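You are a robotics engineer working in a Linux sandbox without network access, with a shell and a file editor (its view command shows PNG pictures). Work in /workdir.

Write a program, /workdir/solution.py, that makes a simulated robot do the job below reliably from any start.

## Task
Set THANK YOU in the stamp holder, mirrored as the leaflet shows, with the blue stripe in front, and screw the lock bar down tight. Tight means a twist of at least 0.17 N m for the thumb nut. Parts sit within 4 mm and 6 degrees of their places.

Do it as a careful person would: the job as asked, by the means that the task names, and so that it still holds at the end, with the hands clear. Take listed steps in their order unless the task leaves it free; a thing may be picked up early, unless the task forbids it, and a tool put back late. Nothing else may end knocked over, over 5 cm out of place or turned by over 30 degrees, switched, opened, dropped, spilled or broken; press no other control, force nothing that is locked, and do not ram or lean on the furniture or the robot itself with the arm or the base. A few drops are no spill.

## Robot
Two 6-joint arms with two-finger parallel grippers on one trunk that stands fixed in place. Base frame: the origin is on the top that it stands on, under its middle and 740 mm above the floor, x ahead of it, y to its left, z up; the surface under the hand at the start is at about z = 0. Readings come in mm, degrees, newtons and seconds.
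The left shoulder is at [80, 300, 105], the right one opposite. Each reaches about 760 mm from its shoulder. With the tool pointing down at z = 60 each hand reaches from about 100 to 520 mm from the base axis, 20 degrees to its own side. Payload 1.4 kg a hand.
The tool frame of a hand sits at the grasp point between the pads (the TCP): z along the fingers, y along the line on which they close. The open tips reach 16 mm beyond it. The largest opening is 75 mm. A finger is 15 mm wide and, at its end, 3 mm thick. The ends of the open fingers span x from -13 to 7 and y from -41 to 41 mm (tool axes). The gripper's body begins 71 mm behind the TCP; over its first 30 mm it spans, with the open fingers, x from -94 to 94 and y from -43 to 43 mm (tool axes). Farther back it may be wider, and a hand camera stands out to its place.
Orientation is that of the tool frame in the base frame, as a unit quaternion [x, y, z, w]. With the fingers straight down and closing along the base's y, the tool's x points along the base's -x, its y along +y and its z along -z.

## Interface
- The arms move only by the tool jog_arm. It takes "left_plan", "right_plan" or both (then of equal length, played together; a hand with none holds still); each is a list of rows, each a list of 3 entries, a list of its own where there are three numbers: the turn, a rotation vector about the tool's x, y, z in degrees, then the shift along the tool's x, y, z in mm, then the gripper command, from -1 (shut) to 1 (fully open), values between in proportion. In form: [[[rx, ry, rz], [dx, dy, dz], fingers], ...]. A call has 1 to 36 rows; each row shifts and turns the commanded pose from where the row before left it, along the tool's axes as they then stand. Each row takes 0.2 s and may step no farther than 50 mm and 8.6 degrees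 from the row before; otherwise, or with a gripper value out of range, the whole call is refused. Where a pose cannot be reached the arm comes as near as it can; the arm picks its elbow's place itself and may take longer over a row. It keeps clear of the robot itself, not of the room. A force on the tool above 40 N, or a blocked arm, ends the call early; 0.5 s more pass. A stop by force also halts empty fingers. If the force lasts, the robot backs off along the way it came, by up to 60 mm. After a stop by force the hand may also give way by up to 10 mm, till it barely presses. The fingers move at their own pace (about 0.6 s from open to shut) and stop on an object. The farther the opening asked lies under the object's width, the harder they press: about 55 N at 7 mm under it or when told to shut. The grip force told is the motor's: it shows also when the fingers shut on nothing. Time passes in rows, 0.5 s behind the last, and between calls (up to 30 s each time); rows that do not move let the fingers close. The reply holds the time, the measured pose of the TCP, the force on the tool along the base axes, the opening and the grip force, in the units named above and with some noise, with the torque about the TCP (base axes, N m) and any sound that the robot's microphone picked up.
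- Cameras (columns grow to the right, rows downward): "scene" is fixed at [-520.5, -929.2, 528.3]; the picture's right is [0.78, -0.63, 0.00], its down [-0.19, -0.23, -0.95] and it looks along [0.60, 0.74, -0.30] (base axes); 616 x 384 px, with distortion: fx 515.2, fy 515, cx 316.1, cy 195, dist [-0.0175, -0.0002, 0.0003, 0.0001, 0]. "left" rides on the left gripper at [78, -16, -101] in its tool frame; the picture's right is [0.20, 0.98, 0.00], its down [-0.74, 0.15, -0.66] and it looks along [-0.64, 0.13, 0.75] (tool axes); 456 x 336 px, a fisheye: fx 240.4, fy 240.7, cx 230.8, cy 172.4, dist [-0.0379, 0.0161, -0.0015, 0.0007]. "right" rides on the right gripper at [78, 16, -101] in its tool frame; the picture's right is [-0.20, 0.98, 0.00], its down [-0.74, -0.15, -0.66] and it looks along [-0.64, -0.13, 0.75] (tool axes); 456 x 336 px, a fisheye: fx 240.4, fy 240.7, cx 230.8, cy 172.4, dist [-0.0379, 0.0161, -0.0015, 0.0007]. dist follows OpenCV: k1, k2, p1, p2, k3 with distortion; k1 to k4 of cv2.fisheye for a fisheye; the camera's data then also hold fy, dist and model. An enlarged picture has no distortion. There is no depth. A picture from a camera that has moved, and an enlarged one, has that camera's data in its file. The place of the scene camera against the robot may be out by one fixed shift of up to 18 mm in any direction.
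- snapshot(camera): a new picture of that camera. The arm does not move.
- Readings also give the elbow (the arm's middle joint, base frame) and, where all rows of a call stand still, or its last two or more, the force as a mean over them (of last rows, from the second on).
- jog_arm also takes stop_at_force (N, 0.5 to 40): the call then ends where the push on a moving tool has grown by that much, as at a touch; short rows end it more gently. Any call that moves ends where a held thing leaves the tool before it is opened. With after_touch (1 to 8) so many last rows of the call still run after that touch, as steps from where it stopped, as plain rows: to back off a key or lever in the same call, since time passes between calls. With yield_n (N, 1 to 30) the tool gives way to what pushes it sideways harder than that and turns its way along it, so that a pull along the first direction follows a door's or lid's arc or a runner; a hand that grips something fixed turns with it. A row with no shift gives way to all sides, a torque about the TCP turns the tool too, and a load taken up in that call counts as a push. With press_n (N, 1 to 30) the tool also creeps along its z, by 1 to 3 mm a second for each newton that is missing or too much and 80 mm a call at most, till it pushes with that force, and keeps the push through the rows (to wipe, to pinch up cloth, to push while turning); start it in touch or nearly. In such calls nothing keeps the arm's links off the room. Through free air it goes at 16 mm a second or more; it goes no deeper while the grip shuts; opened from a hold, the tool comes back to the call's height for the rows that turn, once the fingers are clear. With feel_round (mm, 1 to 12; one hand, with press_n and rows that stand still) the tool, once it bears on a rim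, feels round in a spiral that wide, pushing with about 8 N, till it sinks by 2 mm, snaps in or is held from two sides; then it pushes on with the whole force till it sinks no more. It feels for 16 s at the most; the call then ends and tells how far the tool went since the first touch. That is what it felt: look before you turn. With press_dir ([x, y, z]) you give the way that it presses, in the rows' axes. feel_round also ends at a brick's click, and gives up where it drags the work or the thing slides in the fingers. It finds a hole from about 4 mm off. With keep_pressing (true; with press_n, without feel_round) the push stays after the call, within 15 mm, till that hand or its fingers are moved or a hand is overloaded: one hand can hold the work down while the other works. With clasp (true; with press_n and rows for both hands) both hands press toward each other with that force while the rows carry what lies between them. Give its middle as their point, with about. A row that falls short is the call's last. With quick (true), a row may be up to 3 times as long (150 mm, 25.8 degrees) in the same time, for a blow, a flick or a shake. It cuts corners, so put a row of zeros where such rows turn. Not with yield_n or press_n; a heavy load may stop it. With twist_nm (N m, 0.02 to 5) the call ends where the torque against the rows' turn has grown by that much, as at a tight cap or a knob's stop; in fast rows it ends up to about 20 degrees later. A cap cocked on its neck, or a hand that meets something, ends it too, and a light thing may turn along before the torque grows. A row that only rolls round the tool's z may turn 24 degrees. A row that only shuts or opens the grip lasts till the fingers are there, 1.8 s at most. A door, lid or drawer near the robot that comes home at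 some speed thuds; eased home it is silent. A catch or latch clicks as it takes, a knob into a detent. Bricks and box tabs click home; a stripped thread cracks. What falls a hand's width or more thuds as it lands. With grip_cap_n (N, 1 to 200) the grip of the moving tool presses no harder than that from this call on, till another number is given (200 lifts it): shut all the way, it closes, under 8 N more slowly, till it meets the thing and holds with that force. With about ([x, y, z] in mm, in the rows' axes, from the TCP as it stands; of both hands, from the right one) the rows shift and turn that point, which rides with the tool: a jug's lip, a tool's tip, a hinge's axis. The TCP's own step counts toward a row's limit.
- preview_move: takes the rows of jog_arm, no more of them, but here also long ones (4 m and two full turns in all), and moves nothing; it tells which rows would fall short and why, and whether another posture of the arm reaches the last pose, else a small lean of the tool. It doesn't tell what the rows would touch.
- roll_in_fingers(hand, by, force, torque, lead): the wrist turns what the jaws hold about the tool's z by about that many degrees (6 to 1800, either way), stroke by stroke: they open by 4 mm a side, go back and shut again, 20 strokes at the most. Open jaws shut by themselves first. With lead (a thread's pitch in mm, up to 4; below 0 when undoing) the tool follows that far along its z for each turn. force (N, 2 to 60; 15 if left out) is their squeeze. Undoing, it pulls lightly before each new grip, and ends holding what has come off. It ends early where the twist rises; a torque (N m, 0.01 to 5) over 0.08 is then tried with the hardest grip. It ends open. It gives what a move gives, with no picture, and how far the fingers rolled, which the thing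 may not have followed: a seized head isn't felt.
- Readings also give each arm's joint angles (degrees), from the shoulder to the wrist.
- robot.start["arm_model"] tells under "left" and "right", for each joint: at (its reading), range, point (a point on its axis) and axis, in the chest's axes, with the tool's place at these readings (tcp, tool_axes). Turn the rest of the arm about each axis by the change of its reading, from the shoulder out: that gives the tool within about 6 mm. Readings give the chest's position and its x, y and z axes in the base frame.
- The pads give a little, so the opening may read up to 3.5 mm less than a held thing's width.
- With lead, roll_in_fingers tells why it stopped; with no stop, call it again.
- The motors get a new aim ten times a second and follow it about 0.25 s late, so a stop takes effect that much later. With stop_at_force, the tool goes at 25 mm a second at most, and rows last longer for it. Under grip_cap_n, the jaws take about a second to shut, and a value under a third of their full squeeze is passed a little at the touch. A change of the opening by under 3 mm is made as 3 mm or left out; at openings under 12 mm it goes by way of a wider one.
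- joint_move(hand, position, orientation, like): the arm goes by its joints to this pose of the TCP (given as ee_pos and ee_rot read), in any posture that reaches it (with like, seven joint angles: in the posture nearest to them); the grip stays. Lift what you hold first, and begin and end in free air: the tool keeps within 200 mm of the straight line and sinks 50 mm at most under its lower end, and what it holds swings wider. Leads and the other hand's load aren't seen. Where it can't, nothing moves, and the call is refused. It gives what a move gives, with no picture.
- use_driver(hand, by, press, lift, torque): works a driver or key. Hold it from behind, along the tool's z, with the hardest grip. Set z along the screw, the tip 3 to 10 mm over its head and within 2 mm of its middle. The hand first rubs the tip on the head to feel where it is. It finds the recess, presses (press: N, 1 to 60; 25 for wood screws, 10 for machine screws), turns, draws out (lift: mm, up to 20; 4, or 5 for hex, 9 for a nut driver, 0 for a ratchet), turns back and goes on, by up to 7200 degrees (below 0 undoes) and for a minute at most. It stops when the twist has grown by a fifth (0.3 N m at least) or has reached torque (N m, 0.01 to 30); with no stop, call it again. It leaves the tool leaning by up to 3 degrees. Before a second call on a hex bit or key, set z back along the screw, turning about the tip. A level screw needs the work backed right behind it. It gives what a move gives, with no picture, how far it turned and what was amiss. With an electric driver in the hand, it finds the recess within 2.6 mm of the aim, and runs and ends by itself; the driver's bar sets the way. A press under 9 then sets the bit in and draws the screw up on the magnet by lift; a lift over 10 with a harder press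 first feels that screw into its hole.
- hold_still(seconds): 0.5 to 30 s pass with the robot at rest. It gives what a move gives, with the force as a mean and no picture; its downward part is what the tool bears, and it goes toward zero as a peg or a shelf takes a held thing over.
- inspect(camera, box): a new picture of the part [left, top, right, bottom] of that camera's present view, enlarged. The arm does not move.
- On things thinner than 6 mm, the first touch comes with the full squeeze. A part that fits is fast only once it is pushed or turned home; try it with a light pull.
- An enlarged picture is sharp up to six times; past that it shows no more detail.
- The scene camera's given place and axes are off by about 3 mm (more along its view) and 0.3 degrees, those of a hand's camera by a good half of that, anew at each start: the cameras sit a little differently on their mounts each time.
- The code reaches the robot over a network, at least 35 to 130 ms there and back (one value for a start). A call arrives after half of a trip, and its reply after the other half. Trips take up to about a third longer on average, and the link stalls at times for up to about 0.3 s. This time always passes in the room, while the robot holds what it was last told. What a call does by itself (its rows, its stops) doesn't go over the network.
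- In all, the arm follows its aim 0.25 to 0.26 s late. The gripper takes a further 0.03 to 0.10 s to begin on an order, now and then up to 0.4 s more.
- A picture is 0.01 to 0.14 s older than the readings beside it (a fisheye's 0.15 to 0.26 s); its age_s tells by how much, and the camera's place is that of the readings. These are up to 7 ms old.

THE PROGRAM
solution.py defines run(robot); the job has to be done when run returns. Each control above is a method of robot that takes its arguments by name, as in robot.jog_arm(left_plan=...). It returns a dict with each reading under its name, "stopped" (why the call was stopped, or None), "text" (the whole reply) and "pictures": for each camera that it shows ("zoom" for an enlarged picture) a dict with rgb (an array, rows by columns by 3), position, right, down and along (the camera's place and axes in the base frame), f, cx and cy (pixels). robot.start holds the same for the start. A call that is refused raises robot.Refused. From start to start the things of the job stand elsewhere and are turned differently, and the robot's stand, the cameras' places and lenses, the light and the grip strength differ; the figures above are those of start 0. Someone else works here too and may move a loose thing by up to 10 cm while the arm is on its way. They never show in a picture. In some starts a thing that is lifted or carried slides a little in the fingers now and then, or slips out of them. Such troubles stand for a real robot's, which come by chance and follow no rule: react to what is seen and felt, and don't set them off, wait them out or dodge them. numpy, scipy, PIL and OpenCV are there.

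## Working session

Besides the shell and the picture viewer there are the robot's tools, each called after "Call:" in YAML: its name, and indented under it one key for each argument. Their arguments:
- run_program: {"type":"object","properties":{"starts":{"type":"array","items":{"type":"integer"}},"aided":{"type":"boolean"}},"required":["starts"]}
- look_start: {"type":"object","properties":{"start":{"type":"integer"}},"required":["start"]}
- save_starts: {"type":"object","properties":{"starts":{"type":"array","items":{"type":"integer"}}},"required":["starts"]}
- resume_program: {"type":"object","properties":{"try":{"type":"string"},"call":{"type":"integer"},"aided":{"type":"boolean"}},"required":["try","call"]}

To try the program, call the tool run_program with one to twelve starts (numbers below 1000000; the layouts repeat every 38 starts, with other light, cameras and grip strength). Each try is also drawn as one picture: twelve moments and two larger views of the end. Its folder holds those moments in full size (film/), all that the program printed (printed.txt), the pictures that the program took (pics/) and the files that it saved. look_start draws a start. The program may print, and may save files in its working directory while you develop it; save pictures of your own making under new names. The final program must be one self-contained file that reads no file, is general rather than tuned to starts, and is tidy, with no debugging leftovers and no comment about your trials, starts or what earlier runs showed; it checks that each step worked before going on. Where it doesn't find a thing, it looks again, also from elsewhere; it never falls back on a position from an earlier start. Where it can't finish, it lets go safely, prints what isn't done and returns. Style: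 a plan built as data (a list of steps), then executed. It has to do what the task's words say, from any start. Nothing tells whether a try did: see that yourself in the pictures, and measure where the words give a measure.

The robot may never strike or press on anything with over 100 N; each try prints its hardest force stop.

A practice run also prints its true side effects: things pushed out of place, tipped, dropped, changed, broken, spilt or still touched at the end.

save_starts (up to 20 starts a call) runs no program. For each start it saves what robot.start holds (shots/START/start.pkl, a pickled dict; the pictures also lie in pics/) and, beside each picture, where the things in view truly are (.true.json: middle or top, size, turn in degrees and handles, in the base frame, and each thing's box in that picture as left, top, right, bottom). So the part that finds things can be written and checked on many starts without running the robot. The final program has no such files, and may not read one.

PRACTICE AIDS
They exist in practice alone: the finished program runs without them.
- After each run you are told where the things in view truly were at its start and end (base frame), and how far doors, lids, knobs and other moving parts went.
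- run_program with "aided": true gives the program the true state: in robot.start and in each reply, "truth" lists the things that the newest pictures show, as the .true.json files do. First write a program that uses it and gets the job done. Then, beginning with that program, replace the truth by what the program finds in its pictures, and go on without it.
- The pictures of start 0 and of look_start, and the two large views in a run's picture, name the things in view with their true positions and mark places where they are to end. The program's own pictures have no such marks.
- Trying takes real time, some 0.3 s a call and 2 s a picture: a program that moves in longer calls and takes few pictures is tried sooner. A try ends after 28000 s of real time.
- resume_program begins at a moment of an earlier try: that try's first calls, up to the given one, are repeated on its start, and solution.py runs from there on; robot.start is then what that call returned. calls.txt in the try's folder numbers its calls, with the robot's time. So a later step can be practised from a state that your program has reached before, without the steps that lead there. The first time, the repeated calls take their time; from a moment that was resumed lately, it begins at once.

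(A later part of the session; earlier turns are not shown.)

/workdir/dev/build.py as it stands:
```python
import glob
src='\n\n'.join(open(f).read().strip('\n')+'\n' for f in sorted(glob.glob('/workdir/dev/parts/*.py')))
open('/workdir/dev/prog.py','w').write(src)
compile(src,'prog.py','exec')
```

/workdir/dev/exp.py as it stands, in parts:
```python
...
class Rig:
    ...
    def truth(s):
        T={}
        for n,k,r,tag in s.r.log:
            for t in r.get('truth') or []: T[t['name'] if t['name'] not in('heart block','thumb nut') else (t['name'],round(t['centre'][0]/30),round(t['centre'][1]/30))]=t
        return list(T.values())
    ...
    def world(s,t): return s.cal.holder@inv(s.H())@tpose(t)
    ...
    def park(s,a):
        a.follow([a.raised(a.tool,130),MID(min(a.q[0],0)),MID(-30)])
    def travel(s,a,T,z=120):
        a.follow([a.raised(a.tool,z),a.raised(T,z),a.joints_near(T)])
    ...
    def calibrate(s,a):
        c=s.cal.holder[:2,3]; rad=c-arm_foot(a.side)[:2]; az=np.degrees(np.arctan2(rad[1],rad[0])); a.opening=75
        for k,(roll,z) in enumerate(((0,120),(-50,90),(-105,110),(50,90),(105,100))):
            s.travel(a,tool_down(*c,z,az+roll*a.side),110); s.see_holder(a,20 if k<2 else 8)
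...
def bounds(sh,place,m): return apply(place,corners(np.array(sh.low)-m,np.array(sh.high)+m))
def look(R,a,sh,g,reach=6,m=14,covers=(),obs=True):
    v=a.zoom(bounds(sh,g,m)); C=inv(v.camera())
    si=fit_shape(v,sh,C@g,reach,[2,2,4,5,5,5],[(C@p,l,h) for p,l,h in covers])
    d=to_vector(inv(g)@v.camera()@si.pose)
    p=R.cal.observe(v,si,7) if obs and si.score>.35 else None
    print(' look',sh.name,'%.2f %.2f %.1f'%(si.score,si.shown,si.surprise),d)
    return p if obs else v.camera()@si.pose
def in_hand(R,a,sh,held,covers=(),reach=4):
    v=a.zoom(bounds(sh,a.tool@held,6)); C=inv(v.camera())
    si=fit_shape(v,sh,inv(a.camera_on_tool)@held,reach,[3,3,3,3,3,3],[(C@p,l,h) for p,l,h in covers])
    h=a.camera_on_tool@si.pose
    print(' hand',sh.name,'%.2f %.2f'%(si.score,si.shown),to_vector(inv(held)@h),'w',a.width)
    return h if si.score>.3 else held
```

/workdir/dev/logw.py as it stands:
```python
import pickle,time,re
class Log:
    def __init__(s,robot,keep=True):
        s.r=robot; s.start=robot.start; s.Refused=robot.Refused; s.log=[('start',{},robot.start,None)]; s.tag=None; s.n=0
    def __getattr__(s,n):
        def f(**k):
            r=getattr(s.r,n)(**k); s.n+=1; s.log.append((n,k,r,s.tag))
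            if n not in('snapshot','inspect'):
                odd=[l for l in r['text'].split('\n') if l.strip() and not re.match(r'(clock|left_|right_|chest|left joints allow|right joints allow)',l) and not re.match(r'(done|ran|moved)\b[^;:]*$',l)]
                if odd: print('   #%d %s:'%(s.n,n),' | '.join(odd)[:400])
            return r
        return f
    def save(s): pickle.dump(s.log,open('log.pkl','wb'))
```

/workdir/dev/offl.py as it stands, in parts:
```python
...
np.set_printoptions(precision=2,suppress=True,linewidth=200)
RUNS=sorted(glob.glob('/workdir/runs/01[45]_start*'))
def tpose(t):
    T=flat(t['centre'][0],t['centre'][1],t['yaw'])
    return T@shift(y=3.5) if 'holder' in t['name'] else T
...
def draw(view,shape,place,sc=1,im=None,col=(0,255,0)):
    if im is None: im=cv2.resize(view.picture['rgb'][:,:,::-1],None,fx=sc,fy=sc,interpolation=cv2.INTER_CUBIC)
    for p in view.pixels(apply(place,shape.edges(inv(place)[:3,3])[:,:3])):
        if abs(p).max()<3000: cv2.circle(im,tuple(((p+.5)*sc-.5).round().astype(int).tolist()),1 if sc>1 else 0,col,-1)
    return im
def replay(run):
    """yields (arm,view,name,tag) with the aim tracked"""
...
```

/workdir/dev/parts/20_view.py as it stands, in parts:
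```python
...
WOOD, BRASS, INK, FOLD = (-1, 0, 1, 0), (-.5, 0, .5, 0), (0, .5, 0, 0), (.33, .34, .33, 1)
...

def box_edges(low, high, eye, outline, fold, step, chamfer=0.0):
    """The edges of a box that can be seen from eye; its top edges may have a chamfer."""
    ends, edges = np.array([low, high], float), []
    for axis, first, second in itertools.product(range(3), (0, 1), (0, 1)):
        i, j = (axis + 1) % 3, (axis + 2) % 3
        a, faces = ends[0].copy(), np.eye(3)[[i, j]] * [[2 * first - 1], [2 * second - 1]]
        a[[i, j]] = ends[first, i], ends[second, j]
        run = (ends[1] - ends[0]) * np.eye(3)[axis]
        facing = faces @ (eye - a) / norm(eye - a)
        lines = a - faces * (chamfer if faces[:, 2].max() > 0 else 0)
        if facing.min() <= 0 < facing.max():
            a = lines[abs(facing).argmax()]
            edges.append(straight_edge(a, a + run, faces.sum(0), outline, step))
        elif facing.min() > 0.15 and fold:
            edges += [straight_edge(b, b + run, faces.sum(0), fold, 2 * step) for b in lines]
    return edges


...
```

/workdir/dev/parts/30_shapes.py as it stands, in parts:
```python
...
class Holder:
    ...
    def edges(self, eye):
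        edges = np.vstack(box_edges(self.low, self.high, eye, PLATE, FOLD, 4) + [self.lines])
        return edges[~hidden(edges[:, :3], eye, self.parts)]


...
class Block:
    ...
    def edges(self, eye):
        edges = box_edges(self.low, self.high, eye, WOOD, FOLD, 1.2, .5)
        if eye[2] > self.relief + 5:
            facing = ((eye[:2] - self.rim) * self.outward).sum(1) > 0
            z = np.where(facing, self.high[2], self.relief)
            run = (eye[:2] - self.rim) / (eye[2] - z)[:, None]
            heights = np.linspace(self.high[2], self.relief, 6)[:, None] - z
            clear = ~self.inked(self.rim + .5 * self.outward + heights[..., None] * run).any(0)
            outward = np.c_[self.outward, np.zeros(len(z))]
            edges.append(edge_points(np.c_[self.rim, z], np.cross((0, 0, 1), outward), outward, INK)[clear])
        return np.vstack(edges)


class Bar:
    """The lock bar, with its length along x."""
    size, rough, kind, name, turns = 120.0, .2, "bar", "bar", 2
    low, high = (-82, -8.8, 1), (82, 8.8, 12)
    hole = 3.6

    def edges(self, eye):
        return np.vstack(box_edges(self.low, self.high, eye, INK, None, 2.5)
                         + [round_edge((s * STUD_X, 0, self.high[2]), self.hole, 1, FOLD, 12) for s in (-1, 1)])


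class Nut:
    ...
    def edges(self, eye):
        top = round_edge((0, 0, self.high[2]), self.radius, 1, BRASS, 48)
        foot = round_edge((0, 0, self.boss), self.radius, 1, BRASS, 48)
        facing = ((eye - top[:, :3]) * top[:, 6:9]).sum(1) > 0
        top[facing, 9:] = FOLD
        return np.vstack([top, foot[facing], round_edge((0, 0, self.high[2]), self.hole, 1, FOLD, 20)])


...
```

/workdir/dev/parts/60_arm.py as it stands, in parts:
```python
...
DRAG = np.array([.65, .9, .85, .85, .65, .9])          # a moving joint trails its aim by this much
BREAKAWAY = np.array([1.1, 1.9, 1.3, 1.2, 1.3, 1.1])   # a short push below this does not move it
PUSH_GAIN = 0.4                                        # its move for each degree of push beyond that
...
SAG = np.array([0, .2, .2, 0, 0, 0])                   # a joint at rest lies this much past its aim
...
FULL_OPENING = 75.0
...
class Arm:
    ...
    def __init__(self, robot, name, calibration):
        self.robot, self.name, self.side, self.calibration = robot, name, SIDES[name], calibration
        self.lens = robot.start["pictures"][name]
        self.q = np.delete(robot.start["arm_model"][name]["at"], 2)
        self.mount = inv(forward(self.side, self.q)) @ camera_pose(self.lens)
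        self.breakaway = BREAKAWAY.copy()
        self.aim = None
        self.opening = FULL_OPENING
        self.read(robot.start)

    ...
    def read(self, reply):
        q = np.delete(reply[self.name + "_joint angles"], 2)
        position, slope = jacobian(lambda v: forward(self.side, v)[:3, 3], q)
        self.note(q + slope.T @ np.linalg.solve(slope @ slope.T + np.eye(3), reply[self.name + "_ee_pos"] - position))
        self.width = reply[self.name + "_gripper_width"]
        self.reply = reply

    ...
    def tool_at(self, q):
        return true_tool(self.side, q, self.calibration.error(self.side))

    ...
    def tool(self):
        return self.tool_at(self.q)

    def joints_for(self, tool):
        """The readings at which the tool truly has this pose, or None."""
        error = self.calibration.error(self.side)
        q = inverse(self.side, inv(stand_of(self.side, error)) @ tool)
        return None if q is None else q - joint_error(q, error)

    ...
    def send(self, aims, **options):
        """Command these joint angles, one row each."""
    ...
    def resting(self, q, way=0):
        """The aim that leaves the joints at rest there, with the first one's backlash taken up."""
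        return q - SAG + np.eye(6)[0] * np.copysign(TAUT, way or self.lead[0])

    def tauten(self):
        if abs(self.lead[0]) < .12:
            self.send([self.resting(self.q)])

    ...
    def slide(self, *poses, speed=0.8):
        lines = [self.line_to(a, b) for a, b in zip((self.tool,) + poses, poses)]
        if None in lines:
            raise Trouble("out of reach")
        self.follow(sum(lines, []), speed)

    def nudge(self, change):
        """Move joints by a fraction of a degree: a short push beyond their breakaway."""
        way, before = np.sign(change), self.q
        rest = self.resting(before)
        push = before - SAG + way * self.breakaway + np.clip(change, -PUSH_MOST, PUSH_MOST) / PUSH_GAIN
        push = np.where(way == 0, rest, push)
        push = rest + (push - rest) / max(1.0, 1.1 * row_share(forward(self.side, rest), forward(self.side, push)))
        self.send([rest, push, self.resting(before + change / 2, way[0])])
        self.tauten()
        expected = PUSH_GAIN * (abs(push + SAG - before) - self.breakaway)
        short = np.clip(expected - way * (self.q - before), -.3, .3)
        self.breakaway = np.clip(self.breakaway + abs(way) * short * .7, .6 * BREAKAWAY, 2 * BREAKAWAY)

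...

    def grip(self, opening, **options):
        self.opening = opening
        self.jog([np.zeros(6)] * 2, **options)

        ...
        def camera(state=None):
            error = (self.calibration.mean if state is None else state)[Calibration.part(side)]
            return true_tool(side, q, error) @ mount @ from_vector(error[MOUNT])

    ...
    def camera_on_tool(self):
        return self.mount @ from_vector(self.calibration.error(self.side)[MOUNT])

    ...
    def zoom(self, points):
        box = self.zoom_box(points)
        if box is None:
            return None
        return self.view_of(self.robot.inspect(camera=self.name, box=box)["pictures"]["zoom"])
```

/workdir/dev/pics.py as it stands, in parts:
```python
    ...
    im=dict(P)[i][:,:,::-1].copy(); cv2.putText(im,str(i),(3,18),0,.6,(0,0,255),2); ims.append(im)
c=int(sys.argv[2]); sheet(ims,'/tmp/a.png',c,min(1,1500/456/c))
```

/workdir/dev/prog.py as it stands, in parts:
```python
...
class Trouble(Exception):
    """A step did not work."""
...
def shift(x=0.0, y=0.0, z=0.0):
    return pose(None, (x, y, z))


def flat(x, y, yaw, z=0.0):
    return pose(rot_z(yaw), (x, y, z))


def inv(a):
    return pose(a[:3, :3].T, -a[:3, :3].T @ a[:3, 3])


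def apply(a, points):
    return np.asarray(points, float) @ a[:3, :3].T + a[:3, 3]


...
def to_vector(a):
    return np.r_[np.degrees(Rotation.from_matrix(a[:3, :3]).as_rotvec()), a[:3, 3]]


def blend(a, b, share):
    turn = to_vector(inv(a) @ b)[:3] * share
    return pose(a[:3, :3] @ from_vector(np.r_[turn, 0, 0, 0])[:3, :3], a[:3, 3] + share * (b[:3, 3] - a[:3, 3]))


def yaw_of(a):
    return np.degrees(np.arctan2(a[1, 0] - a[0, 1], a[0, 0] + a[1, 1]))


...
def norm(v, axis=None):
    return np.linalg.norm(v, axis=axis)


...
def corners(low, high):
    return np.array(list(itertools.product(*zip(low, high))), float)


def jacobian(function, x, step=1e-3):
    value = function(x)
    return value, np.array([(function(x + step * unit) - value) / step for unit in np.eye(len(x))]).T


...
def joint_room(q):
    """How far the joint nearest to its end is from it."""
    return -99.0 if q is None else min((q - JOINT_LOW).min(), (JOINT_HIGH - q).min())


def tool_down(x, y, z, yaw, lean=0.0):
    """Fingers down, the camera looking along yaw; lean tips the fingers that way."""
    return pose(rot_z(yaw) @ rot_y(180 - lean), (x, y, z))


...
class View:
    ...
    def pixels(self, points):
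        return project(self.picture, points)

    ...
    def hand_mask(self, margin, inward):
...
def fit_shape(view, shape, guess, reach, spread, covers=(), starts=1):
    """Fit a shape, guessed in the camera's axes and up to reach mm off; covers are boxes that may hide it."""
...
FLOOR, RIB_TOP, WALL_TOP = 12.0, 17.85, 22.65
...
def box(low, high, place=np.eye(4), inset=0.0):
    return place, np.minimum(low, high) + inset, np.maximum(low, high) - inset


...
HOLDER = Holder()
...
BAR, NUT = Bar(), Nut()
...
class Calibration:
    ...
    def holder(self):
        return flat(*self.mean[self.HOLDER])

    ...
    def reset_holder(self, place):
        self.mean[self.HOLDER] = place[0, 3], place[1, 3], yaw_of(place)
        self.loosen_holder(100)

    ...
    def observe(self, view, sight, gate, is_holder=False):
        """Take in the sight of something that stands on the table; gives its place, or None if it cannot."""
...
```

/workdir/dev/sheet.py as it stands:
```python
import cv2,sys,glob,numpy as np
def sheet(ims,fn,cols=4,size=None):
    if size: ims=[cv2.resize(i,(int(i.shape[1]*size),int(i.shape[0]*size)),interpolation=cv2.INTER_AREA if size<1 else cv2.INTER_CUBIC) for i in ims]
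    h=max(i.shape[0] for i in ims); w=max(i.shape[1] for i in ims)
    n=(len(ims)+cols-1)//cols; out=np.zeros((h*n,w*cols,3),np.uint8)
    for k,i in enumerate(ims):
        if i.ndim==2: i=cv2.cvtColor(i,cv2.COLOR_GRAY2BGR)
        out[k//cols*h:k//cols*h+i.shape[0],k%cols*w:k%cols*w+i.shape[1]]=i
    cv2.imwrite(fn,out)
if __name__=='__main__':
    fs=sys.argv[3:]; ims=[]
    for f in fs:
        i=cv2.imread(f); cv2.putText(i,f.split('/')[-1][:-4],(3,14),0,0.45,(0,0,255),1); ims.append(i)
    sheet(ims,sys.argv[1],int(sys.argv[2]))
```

```bash
cd /workdir/dev; python - <<'E'
s=open('/workdir/dev/parts/60_arm.py').read()
a=s.index("BREAKAWAY = "); b=s.index("SAG = ")
s=s[:a]+'''BREAKAWAY = np.array([1.1, 1.9, -1.3, 1.2, -1.3, 1.1])  # a short push of this size just frees it
ALL_JOINTS, WRIST_JOINTS = np.ones(6), np.array([0, 0, 0, 1, 1, 1])
'''+s[b:]
s=s.replace("        self.breakaway = BREAKAWAY.copy()\n","")
a=s.index("    def nudge("); b=s.index("    def grip(")
s=s[:a]+'''    def jiggle(self, path, joints=ALL_JOINTS, first=1.25, fading=7):
        """Pass through these joint angles with short pushes to and fro, which undo the friction and die away."""
        sizes = [1.05] * (len(path) - 1) + list(np.linspace(first, .7, fading))
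        aims = []
        for k, size in enumerate(sizes):
            q = path[min(k, len(path) - 1)] - SAG
            self.phase = -self.phase
            aims += [q + self.phase * size * joints * BREAKAWAY, q]
        self.send(aims + [self.resting(path[-1], 1)])
        self.tauten()

    def ease(self, *poses, step=2.5, **options):
        """Move the tool slowly and exactly along straight lines; it gives way to what it meets."""
        path = []
        for start, end in zip((self.tool,) + poses, poses):
            count = int(norm(end[:3, 3] - start[:3, 3]) / step) + 1
            path += [self.joints_for(blend(start, end, (k + 1) / count)) for k in range(count)]
        if min(map(joint_room, path)) < 0:
            raise Trouble("out of reach")
        self.jiggle(path, **options)

    def miss(self, target, held=np.eye(4), q=None):
        """Turn and shift from a target to what rides on the tool, in the target's axes."""
        return to_vector(inv(target) @ self.tool_at(self.q if q is None else q) @ held)

    def settle(self, target, held, tolerance, rounds=6):
        """Bring what rides on the tool to a target; by the wrist alone where that will do, as it is finer."""
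        for _ in range(rounds):
            miss, slope = jacobian(lambda q: self.miss(target, held, q) / tolerance, self.q)
            if abs(miss).max() < 1:
                return True
            change = -np.linalg.pinv(slope * WRIST_JOINTS) @ miss
            if abs(miss + slope @ change).max() < .8 and joint_room(self.q + change) > 1:
                self.jiggle([self.q + change], WRIST_JOINTS)
            else:
                self.ease(target @ inv(held), step=6)
        return abs(self.miss(target, held) / tolerance).max() < 1

'''+s[b:]
s=s.replace("        self.aim = None\n        self.opening = FULL_OPENING","        self.aim, self.phase = None, 1\n        self.opening = FULL_OPENING")
open('/workdir/dev/parts/60_arm.py','w').write(s)
s=open('exp.py').read()
a=s.index("def in_hand(")
s=s[:a]+'''def in_hand(R,a,sh,held,covers=(),reach=4):
    v=a.zoom(bounds(sh,a.tool@held,6)); C=inv(v.camera()); v.hand=v.hand_mask(0,-3)
    w=sh.high[1]-1
    cov=[(C@p,l,h) for p,l,h in covers]+[box((-20,s*w,-30),(8,s*(w+9),16.5),inv(a.camera_on_tool)) for s in(-1,1)]
    si=fit_shape(v,sh,inv(a.camera_on_tool)@held,reach,[1.5,4,1.5,3,2,3],cov,starts=4)
    h=a.camera_on_tool@si.pose
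    print(' hand',sh.name,'%.2f %.2f'%(si.score,si.shown),to_vector(inv(held)@h),'w',a.width)
    return h if si.score>.3 else held
def see(R,a,covers=()):
    v=a.zoom(apply(R.cal.holder,corners((-100,-60,0),(100,55,20)))); C=inv(v.camera())
    si=fit_shape(v,HOLDER,C@R.cal.holder,4,[2,2,2,6,6,6],[(C@p,l,h) for p,l,h in covers],starts=2)
    d=to_vector(inv(R.cal.holder)@v.camera()@si.pose)
    if si.score>.33: R.cal.observe(v,si,6,True)
    print(' see %.2f %.2f %.1f'%(si.score,si.shown,si.surprise),d)
def pick(R,a,sh,g,G,opening):
    a.opening=opening
    R.travel(a,shift(z=35)@g@G,110)
    p=look(R,a,sh,g,12); 
    fix=lambda p,g:p if sh is not NUT else flat(p[0,3],p[1,3],yaw_of(g))
    g=fix(p,g)
    a.slide(shift(z=20)@g@G)
    g=fix(look(R,a,sh,g,4),g)
    a.ease(shift(z=17)@g@G,g@G,step=4); print(' down',a.miss(g@G))
    a.settle(g@G,np.eye(4),np.array([3,3,2,1.2,3,1.2]),3); print(' down',a.miss(g@G))
    a.grip(0); held=inv(a.tool)@g; held[1,3]=0; print(' grip',a.width,a.reply[a.name+'_grasp_force'],a.miss(g@G))
    a.slide(shift(z=40)@g@G); h=in_hand(R,a,sh,held); print(' held vs plan',to_vector(G@h))
    return held,h
'''
open('exp.py','w').write(s)
E
python build.py
cat > ../solution.py <<'E'
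import sys; sys.path.insert(0,'/workdir/dev')
from exp import *
def run(robot):
    R=Rig(robot)
    try: go(R)
    finally: R.r.save()
def go(R):
    R.start()
    for a in R.arms: R.calibrate(a); R.park(a)
    t=[t for t in R.truth() if 'bar' in t['name']][0]; g=R.world(t); opts=[]
    for a in R.arms:
        for s1,s2,lean in itertools.product((0,180),(0,180),(0,10,20,-10)):
            G=tool_down(0,0,21,0,lean); gg=g@flat(0,0,s1); S=flat(0,0,s2,RIB_TOP)
            room=min(a.room(shift(z=dz)@p@G) for p in(gg,R.cal.holder@S) for dz in(0,45))
            opts.append((min(room,8)-abs(lean)*.1,a,G,gg,S))
    sc,a,G,g,S=max(opts,key=lambda o:o[0]); print('bar',a.name,sc)
    h0,held=pick(R,a,BAR,g,G,45)
    slot=lambda z:R.cal.holder@S@shift(z=z-RIB_TOP)
    R.travel(a,slot(56)@inv(held),110)
    cov=lambda:[box(BAR.low,BAR.high,a.tool@held)]
    see(R,a,cov()); held=in_hand(R,a,BAR,held)
    a.ease(slot(45)@inv(held)); see(R,a,cov()); held=in_hand(R,a,BAR,held)
    ok=a.settle(slot(44.5),held,np.array([2,1,.3,.5,.5,1.2])); print(' settle',ok,a.miss(slot(44.5),held)); see(R,a,cov())
    a.ease(slot(34)@inv(held),step=1.5); print(' in',a.miss(slot(34),held),a.lead); held=in_hand(R,a,BAR,held); print(' in',a.miss(slot(34),held))
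    a.grip(30); print(a.reply['text'][-200:]); a.slide(shift(z=40)@a.tool)
    see(R,a,[box(BAR.low,BAR.high,slot(RIB_TOP))]); p=look(R,a,BAR,slot(RIB_TOP),8,8,(),False); last=a
    nuts=[t for t in R.truth() if 'nut' in t['name']]; opts=[]
    for a in R.arms:
        for t,s in itertools.product(nuts,(-1,1)):
            g=R.world(t); c=R.cal.holder@shift(s*72)
            az=lambda p:np.degrees(np.arctan2(p[1,3]-300*a.side,p[0,3]-60))
            gg=flat(g[0,3],g[1,3],az(g)); cc=flat(c[0,3],c[1,3],az(c))
            room=min([a.room(shift(z=dz)@gg@tool_down(0,0,20,0)) for dz in(0,40)]+[a.room(shift(z=dz)@cc@tool_down(0,0,50,0)) for dz in(0,40)])
            opts.append((min(room,15)-(10 if norm(g[:2,3])<170 else 0),a,gg,s,az(c)))
    sc,a,g,s,az=max(opts,key=lambda o:o[0]); print('nut',a.name,sc,s)
    if a is not last: R.park(last)
    G=tool_down(0,0,20,0); h0,held=pick(R,a,NUT,g,G,50)
    def slot(z):
        c=R.cal.holder@shift(s*72); return flat(c[0,3],c[1,3],az,z)
    R.travel(a,slot(56)@inv(held),110)
    cov=lambda:[box(NUT.low,NUT.high,a.tool@held),box(BAR.low,BAR.high,R.cal.holder@shift(z=RIB_TOP))]
    see(R,a,cov()); held=in_hand(R,a,NUT,held)
    a.ease(slot(45)@inv(held)); see(R,a,cov()); held=in_hand(R,a,NUT,held); held[:3,:3]=h0[:3,:3]
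    ok=a.settle(slot(44),held,np.array([1.5,1.5,5,.5,.5,1.2])); print(' settle',ok,a.miss(slot(44),held)); see(R,a,cov())
    a.ease(slot(36)@inv(held),step=1.5); print(' in',a.miss(slot(36),held),a.lead); in_hand(R,a,NUT,held)
    for k in range(4):
        r=R.r.roll_in_fingers(hand=a.name,by=360 if k==0 else 1800,lead=1.0,torque=.25,force=15); a.aim=None; a.read(r)
        print(' roll',r['clock'],r['stopped'],a.miss(slot(36),held),a.width,r[a.name+'_ft_torque'])
        a.zoom(bounds(NUT,slot(34),25))
        if r['stopped']: break
    a.slide(shift(z=40)@a.tool); a.zoom(bounds(NUT,slot(34),25))
    R.park(a)
E
```

```text
(no output)
```

Call:
run_program:
  starts: [9,21,2]
  aided: true

```text
start 9: the program crashed; ended at 85 s after 41 calls; force stops 0; side effects: none; picture: runs/024_start9/film.png
truly, at the start (base frame, mm): stamp holder middle [261.0, 19.0, 21.0], turned -97.0 degrees; letter t block middle [416.0, -83.0, 17.0], turned -168.0 degrees; letter h block middle [111.0, 135.0, 17.0], turned -26.0 degrees; letter a block middle [225.0, -119.0, 17.0], turned 112.0 degrees; letter n block middle [408.0, 246.0, 17.0], turned -119.0 degrees; letter k block middle [338.0, 182.0, 17.0], turned 64.0 degrees; heart block middle [292.0, 154.0, 17.0], turned -97.0 degrees; letter y block middle [404.0, -142.0, 17.0], turned -178.0 degrees; letter o block middle [43.0, -104.0, 17.0], turned 117.0 degrees; letter u block middle [254.0, 196.0, 17.0], turned 127.0 degrees; heart block middle [109.0, 51.0, 17.0], turned -7.0 degrees; lock bar middle [391.0, 30.0, 6.0], turned 57.0 degrees; thumb nut middle [356.0, -221.0, 7.0], turned 26.0 degrees; thumb nut middle [123.0, -119.0, 7.0], turned -177.0 degrees; lantern post middle [385.0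, -333.0, 80.0], turned 90.0 degrees; letter v block middle [275.0, 315.0, 17.0], turned -89.0 degrees
truly, at the end (base frame, mm): stamp holder middle [261.0, 19.0, 21.0], turned -97.0 degrees; letter t block middle [416.0, -83.0, 17.0], turned -168.0 degrees; letter h block middle [111.0, 135.0, 17.0], turned -26.0 degrees; letter a block middle [225.0, -119.0, 17.0], turned 112.0 degrees; letter n block middle [408.0, 246.0, 17.0], turned -119.0 degrees; letter k block middle [338.0, 182.0, 17.0], turned 64.0 degrees; heart block middle [292.0, 154.0, 17.0], turned -97.0 degrees; letter y block middle [404.0, -142.0, 17.0], turned -178.0 degrees; letter o block middle [43.0, -104.0, 17.0], turned 117.0 degrees; letter u block middle [254.0, 196.0, 17.0], turned 127.0 degrees; heart block middle [109.0, 51.0, 17.0], turned -7.0 degrees; lock bar middle [391.0, 30.0, 6.0], turned 57.0 degrees; thumb nut middle [356.0, -221.0, 7.0], turned 26.0 degrees; thumb nut middle [123.0, -119.0, 7.0], turned -177.0 degrees; doily panel middle [235.0, -437.0, 59.0], turned 0.0 degrees; doily panel middle [235.0, -399.0, 59.0], turned 0.0 degrees
holder left 0.5870172270132488 1.0 1.150892753300718
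holder right 0.5359185168871834 0.9644444444444444 2.126265603037603
 see left 0.39 0.98 0.0 [  2.17  -1.22   0.6    6.81 -12.04  -2.96] False
 see left 0.53 0.90 2.5 [  2.03  -0.88   0.45   9.92 -14.32  -1.61] True
 see left 0.53 0.99 1.2 [ 0.22  0.17  0.14 -0.4  -0.69 -0.11] True
 see left 0.57 0.91 1.3 [ 0.31 -0.31  0.03 -0.54  0.83 -0.16] True
 see left 0.50 0.95 2.4 [ 0.08 -0.5  -0.19 -0.7  -0.12 -0.04] True
 see right 0.59 0.98 1.7 [ 0.46 -0.07 -0.34  3.25  1.83 -3.31] True
 see right 0.51 0.93 1.5 [ 0.19 -0.24  0.2   0.37  1.24  0.39] True
 see right 0.54 0.95 2.3 [ 0.01  0.53  0.02  0.33 -0.18 -1.14] True
 see right 0.64 0.90 3.1 [ 0.64  0.68  0.06  0.75  0.82 -0.44] True
 see right 0.66 0.97 3.0 [ 0.36  0.63  0.13  0.74  0.59 -0.06] True
bar left 8.0
 look bar 0.63 1.00 4.4 [ 3.25  0.16 -0.2   1.09  1.56 -0.69]
 look bar 0.63 1.00 8.0 [-0.26  1.06  0.18  0.15  0.89 -5.3 ]
Traceback (most recent call last):
  File "solution.py", line 5, in run
    try: go(R)
         ~~^^^
  File "solution.py", line 17, in go
    h0,held=pick(R,a,BAR,g,G,45)
            ~~~~^^^^^^^^^^^^^^^^
  File "/workdir/dev/exp.py", line 81, in pick
    a.ease(shift(z=17)@g@G,g@G,step=4); print(' down',a.miss(g@G))
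           ~~~~~~~~~~~^~
ValueError: matmul: Input operand 1 does not have enough dimensions (has 0, gufunc core with signature (n?,k),(k,m?)->(n?,m?) requires 1)

start 21: the program crashed; ended at 85 s after 39 calls; force stops 0; side effects: none; picture: runs/024_start21/film.png
truly, at the start (base frame, mm): stamp holder middle [286.0, -40.0, 21.0], turned -90.0 degrees; letter t block middle [431.0, 91.0, 17.0], turned -140.0 degrees; letter h block middle [171.0, -64.0, 17.0], turned -17.0 degrees; letter a block middle [324.0, 99.0, 17.0], turned 23.0 degrees; letter n block middle [360.0, -9.0, 17.0], turned 179.0 degrees; letter k block middle [55.0, 154.0, 17.0], turned -73.0 degrees; heart block middle [173.0, -137.0, 17.0], turned 44.0 degrees; letter y block middle [102.0, -41.0, 17.0], turned -139.0 degrees; letter o block middle [177.0, 80.0, 17.0], turned 22.0 degrees; letter u block middle [184.0, -201.0, 17.0], turned -99.0 degrees; heart block middle [178.0, 8.0, 17.0], turned 0.0 degrees; lock bar middle [429.0, -76.0, 6.0], turned -70.0 degrees; thumb nut middle [248.0, 102.0, 7.0], turned 164.0 degrees; thumb nut middle [127.0, -126.0, 7.0], turned -83.0 degrees; lantern post middle [385.0, -433.0, 80.0], turned 90.0 degrees; letter e block middle [275.0, -295.0, 17.0], turned -87.0 degrees
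truly, at the end (base frame, mm): stamp holder middle [286.0, -40.0, 21.0], turned -90.0 degrees; letter t block middle [431.0, 91.0, 17.0], turned -140.0 degrees; letter h block middle [171.0, -64.0, 17.0], turned -17.0 degrees; letter a block middle [324.0, 99.0, 17.0], turned 23.0 degrees; letter n block middle [360.0, -9.0, 17.0], turned 179.0 degrees; letter k block middle [55.0, 154.0, 17.0], turned -73.0 degrees; heart block middle [173.0, -137.0, 17.0], turned 44.0 degrees; letter y block middle [102.0, -41.0, 17.0], turned -139.0 degrees; letter o block middle [177.0, 80.0, 17.0], turned 22.0 degrees; letter u block middle [184.0, -201.0, 17.0], turned -99.0 degrees; heart block middle [178.0, 8.0, 17.0], turned 0.0 degrees; lock bar middle [433.0, 0.0, 6.0], turned -67.0 degrees; thumb nut middle [248.0, 102.0, 7.0], turned 164.0 degrees; thumb nut middle [127.0, -126.0, 7.0], turned -83.0 degrees; stamp leaflet middle [579.0, -40.0, 133.0], turned -90.0 degrees; pink mailer right lid wing middle [242.0, 535.0, 2.0], turned to 0.0 degrees (shut 90.0, open 0.0)
truly, parts that move: pink mailer right lid wing turns from 90 (shut) to 0 (open) degrees: 0 at the start, 0 to 0 on the way, 0 at the end; pink mailer right back ear turns from 90 (shut) to 0 (open) degrees: 0 at the start, 0 to 0 on the way, 0 at the end
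holder left 0.5284065269946231 0.87527352297593 0.943041159964998
 see left 0.60 1.00 1.4 [ -0.47   1.54  -0.35 -11.68   8.57  -1.78] True
 see left 0.53 0.86 1.0 [-0.03  0.19 -0.18  0.49 -0.76 -0.08] True
 see left 0.57 0.98 1.4 [-0.29 -0.02 -0.01 -0.55  1.24 -0.28] True
 see left 0.64 0.88 1.2 [ 0.1  -0.33 -0.11  0.29  0.6   0.11] True
 see left 0.61 0.96 2.5 [-0.32 -0.64 -0.15  0.15 -0.1  -0.06] True
 see right 0.19 0.97 0.0 [-2.16 -0.65  1.15 -2.42  2.24 -6.53] False
 see right 0.13 0.96 0.0 [-0.56 -0.21  1.36 -1.16  0.3  -7.61] False
 see right 0.21 0.99 0.0 [-3.74 -0.03  1.26 -2.34  0.9  -5.32] False
 see right 0.19 0.95 0.0 [-2.36  1.09  1.4  -4.18  3.62 -6.88] False
 see right 0.13 0.96 0.0 [ -0.12   0.4    1.33   0.31  -1.01 -14.89] False
bar right 8.0
 look bar 0.02 1.00 0.0 [-0.11 -0.11  1.44  1.41  4.41  1.7 ]
Traceback (most recent call last):
  File "solution.py", line 5, in run
    try: go(R)
         ~~^^^
  File "solution.py", line 17, in go
    h0,held=pick(R,a,BAR,g,G,45)
            ~~~~^^^^^^^^^^^^^^^^
  File "/workdir/dev/exp.py", line 79, in pick
    a.slide(shift(z=20)@g@G)
            ~~~~~~~~~~~^~
ValueError: matmul: Input operand 1 does not have enough dimensions (has 0, gufunc core with signature (n?,k),(k,m?)->(n?,m?) requires 1)

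start 2: the program crashed; ended at 84 s after 39 calls; force stops 0; side effects: none; picture: runs/024_start2/film.png
truly, at the start (base frame, mm): stamp holder middle [331.0, 49.0, 21.0], turned -81.0 degrees; letter t block middle [348.0, -326.0, 17.0], turned 63.0 degrees; letter h block middle [395.0, 299.0, 17.0], turned 131.0 degrees; letter a block middle [392.0, -115.0, 17.0], turned -168.0 degrees; letter n block middle [233.0, -80.0, 17.0], turned -108.0 degrees; letter k block middle [424.0, 151.0, 17.0], turned 38.0 degrees; heart block middle [168.0, 145.0, 17.0], turned -86.0 degrees; letter y block middle [455.0, -190.0, 17.0], turned 177.0 degrees; letter o block middle [149.0, -134.0, 17.0], turned 48.0 degrees; letter u block middle [197.0, -13.0, 17.0], turned -86.0 degrees; heart block middle [200.0, 311.0, 17.0], turned 57.0 degrees; lock bar middle [464.0, -40.0, 6.0], turned 87.0 degrees; thumb nut middle [481.0, 75.0, 7.0], turned 62.0 degrees; thumb nut middle [282.0, -99.0, 7.0], turned 132.0 degrees; lantern post middle [435.0, -383.0, 80.0], turned 90.0 degrees; letter v block middle [325.0, 265.0, 17.0], turned -89.0 degrees
truly, at the end (base frame, mm): stamp holder middle [331.0, 49.0, 21.0], turned -81.0 degrees; letter t block middle [348.0, -326.0, 17.0], turned 63.0 degrees; letter h block middle [395.0, 299.0, 17.0], turned 131.0 degrees; letter a block middle [392.0, -115.0, 17.0], turned -168.0 degrees; letter n block middle [233.0, -80.0, 17.0], turned -108.0 degrees; letter k block middle [424.0, 151.0, 17.0], turned 38.0 degrees; heart block middle [168.0, 145.0, 17.0], turned -86.0 degrees; letter y block middle [455.0, -190.0, 17.0], turned 177.0 degrees; letter o block middle [149.0, -134.0, 17.0], turned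 48.0 degrees; letter u block middle [197.0, -13.0, 17.0], turned -86.0 degrees; heart block middle [200.0, 311.0, 17.0], turned 57.0 degrees; lock bar middle [464.0, -40.0, 6.0], turned 87.0 degrees; thumb nut middle [481.0, 75.0, 7.0], turned 62.0 degrees; thumb nut middle [282.0, -99.0, 7.0], turned 132.0 degrees; stamp leaflet middle [629.0, 10.0, 133.0], turned -90.0 degrees; letter v block middle [325.0, 265.0, 17.0], turned -89.0 degrees
truly, parts that move: pink mailer right back ear turns from 90 (shut) to 0 (open) degrees: 0 at the start, 0 to 0 on the way, 0 at the end
holder left 0.6331786637894787 1.0 0.4687514386534243
holder right 0.6051460779591686 0.84 1.300278240613283
 see left 0.63 0.98 1.1 [ 0.56 -0.16  0.41  1.51 -3.74 -1.17] True
 see left 0.58 0.91 1.7 [ 0.02  0.37 -0.28  0.64 -0.75 -0.13] True
 see left 0.63 0.98 1.6 [-0.49  0.13  0.07 -1.2  -1.78 -0.46] True
 see left 0.65 0.92 1.7 [ 0.27 -0.47 -0.12  0.57  0.2  -0.14] True
 see left 0.56 0.96 2.6 [ 0.16 -0.6  -0.15 -0.37  0.56  0.17] True
 see right 0.60 1.00 2.0 [ 0.6  -0.62 -0.16  4.53  1.63 -3.68] True
 see right 0.55 0.84 1.6 [ 0.43 -0.22 -0.03  0.06 -0.78 -0.3 ] True
 see right 0.54 0.96 1.8 [-0.03  0.09  0.07  1.14 -1.81 -0.79] True
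 see right 0.65 0.94 2.7 [0.57 0.53 0.02 1.29 1.22 0.3 ] True
 see right 0.63 0.94 2.5 [ 0.04  0.57  0.1   0.65 -0.07  0.12] True
bar right 6.0
 look bar 0.69 0.99 8.1 [-1.66  0.24  0.31  5.44 -2.   -7.33]
Traceback (most recent call last):
  File "solution.py", line 5, in run
    try: go(R)
         ~~^^^
  File "solution.py", line 17, in go
    h0,held=pick(R,a,BAR,g,G,45)
            ~~~~^^^^^^^^^^^^^^^^
  File "/workdir/dev/exp.py", line 79, in pick
    a.slide(shift(z=20)@g@G)
            ~~~~~~~~~~~^~
ValueError: matmul: Input operand 1 does not have enough dimensions (has 0, gufunc core with signature (n?,k),(k,m?)->(n?,m?) requires 1)
```

```bash
cd /workdir/dev; cat > /tmp/t3.py <<'E'
import sys; sys.path.insert(0,'/workdir/dev')
from offl import *
V=[]
for run in('024_start9','024_start2'):
    cal,arms,views,log=replay('/workdir/runs/'+run)
    T=[t for l in log for t in l[2].get('truth') or []]
    H=[tpose(t) for t in T if 'holder' in t['name']][0]; B=[tpose(t) for t in T if 'bar' in t['name']][0]
    cal.reset_holder(H); vs=[]
    for a,v,n,tag in views:
        if n!='inspect': continue
        vs.append(v)
        si=fit_shape(v,HOLDER,inv(v.camera())@cal.holder,25,[4,4,4,15,15,20],starts=3)
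        if si.score>.48 and si.shown>.7: cal.observe(v,si,6,True); vs.pop()
    for v in vs:
        g=inv(v.camera())@cal.holder@inv(H)@B
        si=fit_shape(v,BAR,g,10,[2,2,4,5,5,5],starts=3)
        if si.score>.5: V.append((v,g))
ims=[]
for v,g in V:
    si=fit_shape(v,BAR,g,10,[2,2,4,5,5,5],starts=3); print(to_vector(inv(g)@si.pose))
    v.picture['rgb']=(255*(v.picture['rgb']/255.)**.5).astype(np.uint8)
    im=draw(v,BAR,si.pose,4)
    for s in(-1,1):
        p=(v.pixels(apply(si.pose,[[s*72.,0,8]]))[0]*4).astype(int); ims.append(cv2.getRectSubPix(im,(400,400),(float(p[0]),float(p[1]))))
sheet(ims,'/tmp/a.png',4)
for l,w,h,b in((82,8.8,12,1),(82,8.8,10,0),(82,8.8,9,0),(82,8.8,8,0),(82,9,8,0),(82,8.6,8,0),(82,8.5,10,0)):
    BAR.low=(-l,-w,b);BAR.high=(l,w,h); out=[]
    for v,g in V:
        si=fit_shape(v,BAR,g,10,[2,2,4,5,5,5],starts=3); d=to_vector(inv(g)@si.pose); out.append([si.score,d[0],d[1],d[5]])
    print(l,w,h,np.array(out).T.round(2).tolist())
E
python /tmp/t3.py
```

```text
[ 3.27  0.22 -0.22  1.14  1.64 -0.67]
[-0.76  0.42 -0.16  1.41  0.87 -1.42]
[-1.66  0.24  0.31  5.47 -2.02 -7.31]
82 8.8 12 [[0.63, 0.63, 0.69], [3.27, -0.76, -1.66], [0.22, 0.42, 0.24], [-0.67, -1.42, -7.31]]
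82 8.8 10 [[0.63, 0.63, 0.69], [3.29, -0.31, -1.77], [0.17, 1.06, 0.46], [1.26, -4.3, -4.83]]
82 8.8 9 [[0.62, 0.63, 0.69], [3.21, -0.64, -1.87], [0.06, 1.14, 0.63], [2.12, -3.19, -3.34]]
82 8.8 8 [[0.62, 0.63, 0.68], [3.06, -1.04, -1.8], [-0.08, 1.22, 0.73], [2.95, -2.07, -1.98]]
82 9 8 [[0.6, 0.63, 0.67], [0.91, 1.55, -2.18], [1.03, 0.82, -0.03], [-3.28, -2.7, -3.86]]
82 8.6 8 [[0.63, 0.64, 0.71], [0.67, 1.32, -2.24], [0.34, 0.18, -0.22], [3.68, 3.43, 1.4]]
82 8.5 10 [[0.63, 0.64, 0.71], [-0.09, 0.96, -2.35], [0.34, 0.45, -0.01], [1.73, 1.9, -0.4]]
```

View /tmp/a.png

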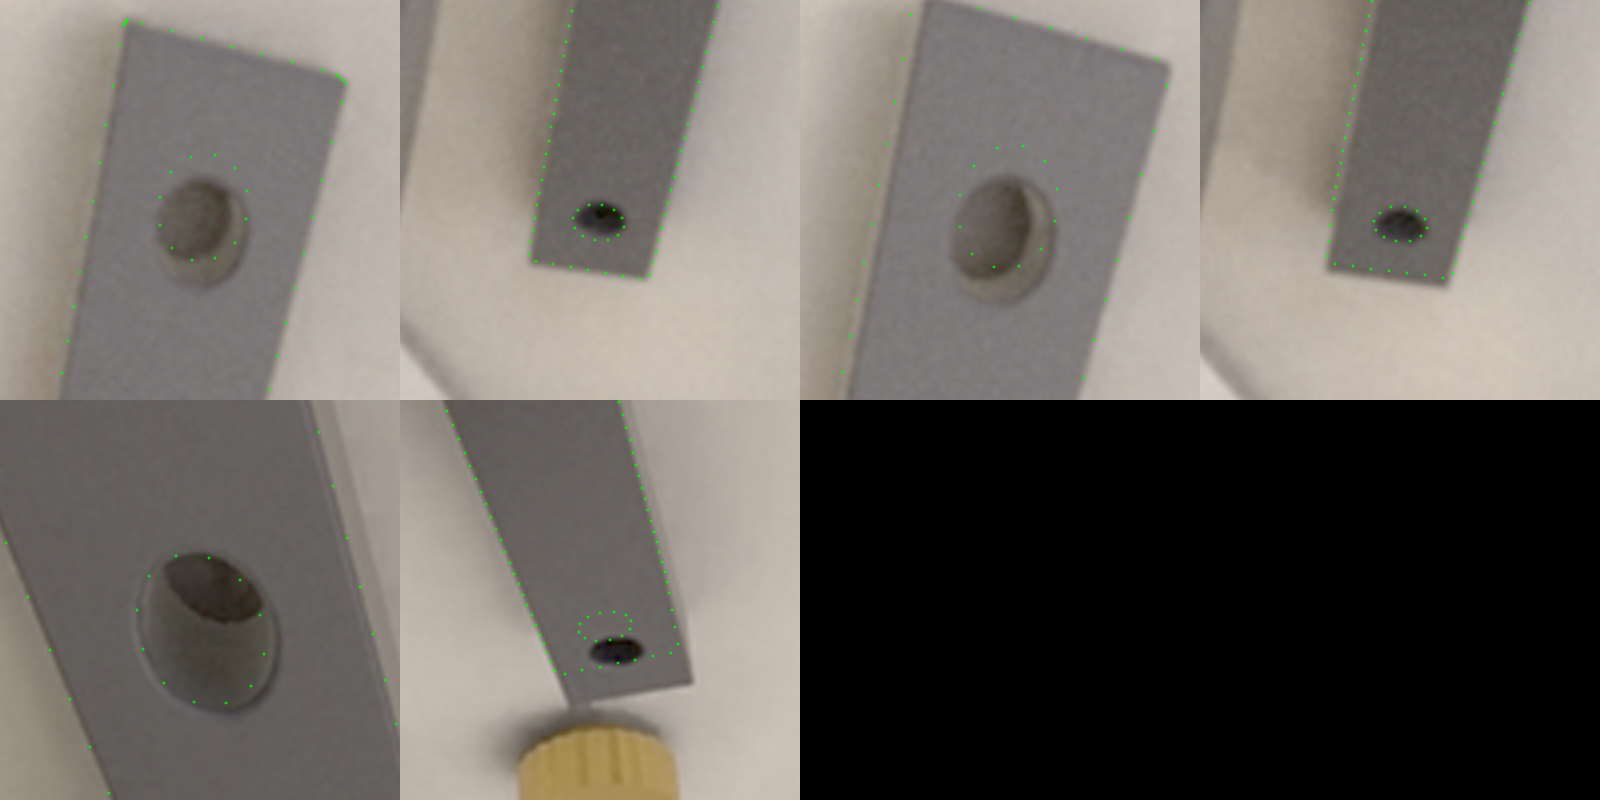

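```bash
cd /workdir/dev; python - <<'E'
s=open('/workdir/dev/parts/20_view.py').read()
s=s.replace('''        run = (ends[1] - ends[0]) * np.eye(3)[axis]
''','''        run, step = (ends[1] - ends[0]) * np.eye(3)[axis], steps[axis]
''').replace("def box_edges(low, high, eye, outline, fold, step, chamfer=0.0):","def box_edges(low, high, eye, outline, fold, steps, chamfer=0.0):")
open('/workdir/dev/parts/20_view.py','w').write(s)
s=open('/workdir/dev/parts/30_shapes.py').read()
s=s.replace("PLATE, FOLD, 4)","PLATE, FOLD, (4, 4, 4))").replace("WOOD, FOLD, 1.2, .5)","WOOD, FOLD, (1.2, 1.2, 1.2), .5)")
s=s.replace("INK, None, 2.5)","INK, None, (5, .8, 1.5), .4)").replace("self.hole, 1, FOLD, 12)","self.hole, 1, FOLD, 20)").replace("hole = 3.6","hole = 3.75")
open('/workdir/dev/parts/30_shapes.py','w').write(s)
s=open('/tmp/t3.py').read()
s=s.replace("('024_start9','024_start2')","('024_start9','024_start2','018_start21')").replace("starts=3); print","starts=6); print")
a=s.index("for l,w,h,b in")
s=s[:a]+'''for l,w,h,b in((82,8.8,12,1),(82,8.75,12,0),(82,8.6,12,0),(82,8.5,12,0),(82,8.75,12,2),(82,8.75,11,0),(82,8.75,10,0),(82.5,8.75,12,0)):
    BAR.low=(-l,-w,b);BAR.high=(l,w,h); out=[]
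    for v,g in V:
        si=fit_shape(v,BAR,g,10,[2,2,4,5,5,5],starts=6); d=to_vector(inv(g)@si.pose); out.append([si.score,d[0],d[1],d[5]])
    print(l,w,h,b,np.array(out).T.round(2).tolist())
'''
open('/tmp/t3.py','w').write(s)
E
python /tmp/t3.py
```

```text
[ 1.75 -1.01 -0.33  1.26  1.58 -1.57]
[ 2.59 -0.9  -0.27  1.61  1.62 -1.28]
[-4.16 -0.95  0.52  4.91 -1.53 -3.12]
[-0.58  0.59  0.48 -0.76 -2.03 -1.55]
[-0.93 -0.91 -0.48 -0.98 -3.6  -1.86]
[-1.35 -0.01  0.09 -2.06 -2.2   0.94]
[-0.3  -0.13 -0.03 -0.72 -2.68 -1.81]
[ 0.86  1.44  0.06 -0.49 -1.26 -1.25]
82 8.8 12 1 [[0.58, 0.58, 0.6, 0.59, 0.56, 0.56, 0.62, 0.57], [1.75, 2.59, -4.16, -0.58, -0.93, -1.35, -0.3, 0.86], [-1.01, -0.9, -0.95, 0.59, -0.91, -0.01, -0.13, 1.44], [-1.57, -1.28, -3.12, -1.55, -1.86, 0.94, -1.81, -1.25]]
82 8.75 12 0 [[0.59, 0.58, 0.6, 0.6, 0.59, 0.62, 0.62, 0.58], [1.64, 2.55, -3.76, -0.07, -0.35, -1.37, 0.29, 1.03], [-0.74, -0.58, -1.17, -0.4, -0.62, 0.68, -0.15, 1.37], [-1.23, -0.86, -3.54, -4.17, -3.22, 2.46, -1.8, -1.18]]
82 8.6 12 0 [[0.59, 0.6, 0.59, 0.6, 0.59, 0.62, 0.63, 0.58], [1.22, 1.48, -2.68, -0.15, -0.62, -1.94, -0.81, 0.39], [0.31, -0.34, -1.12, -0.01, -0.43, 0.58, 0.05, 0.91], [0.17, -0.51, -3.39, -2.73, -1.03, 2.97, -1.68, -0.67]]
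82 8.5 12 0 [[0.59, 0.6, 0.58, 0.6, 0.58, 0.6, 0.63, 0.59], [0.58, 0.71, -0.95, -0.23, -0.36, -2.26, -1.46, -0.04], [0.61, -0.17, -1.07, 0.21, 0.26, 0.5, 0.2, 0.45], [0.61, -0.27, -3.35, -2.04, 0.62, 3.22, -1.59, -0.16]]
82 8.75 12 2 [[0.58, 0.58, 0.58, 0.59, 0.54, 0.54, 0.61, 0.57], [1.55, 2.15, -2.25, -1.56, -0.93, 0.63, -1.67, 0.04], [-0.64, -0.76, -1.52, 1.9, 0.46, 0.7, 0.01, 0.88], [-1.08, -1.09, -3.87, 2.19, 0.96, -0.17, -1.78, -0.68]]
82 8.75 11 0 [[0.59, 0.58, 0.6, 0.59, 0.57, 0.55, 0.62, 0.57], [1.54, 2.36, -3.83, -0.65, -0.85, -0.5, -0.71, 0.56], [-0.73, -0.68, -0.91, 0.81, -0.61, -0.16, -0.08, 1.18], [-0.21, 0.0, -2.01, -0.46, -0.34, -1.0, -0.8, 0.0]]
82 8.75 10 0 [[0.58, 0.58, 0.58, 0.57, 0.54, 0.5, 0.61, 0.57], [1.34, 2.12, -2.23, -1.48, -1.06, 0.14, -1.69, -0.03], [-0.84, -0.78, -1.53, 2.04, 0.53, -0.73, 0.02, 0.92], [0.66, 0.87, -1.89, 3.52, 2.61, -5.52, 0.21, 1.27]]
82.5 8.75 12 0 [[0.61, 0.6, 0.6, 0.61, 0.6, 0.66, 0.65, 0.59], [1.64, 2.17, -2.2, -0.48, 0.79, 0.94, -0.18, 1.23], [-0.21, -0.46, -1.95, 0.26, 1.61, 2.34, -0.17, 0.51], [-1.44, -1.49, -5.47, -3.21, -2.55, 3.63, -2.72, -1.21]]
```

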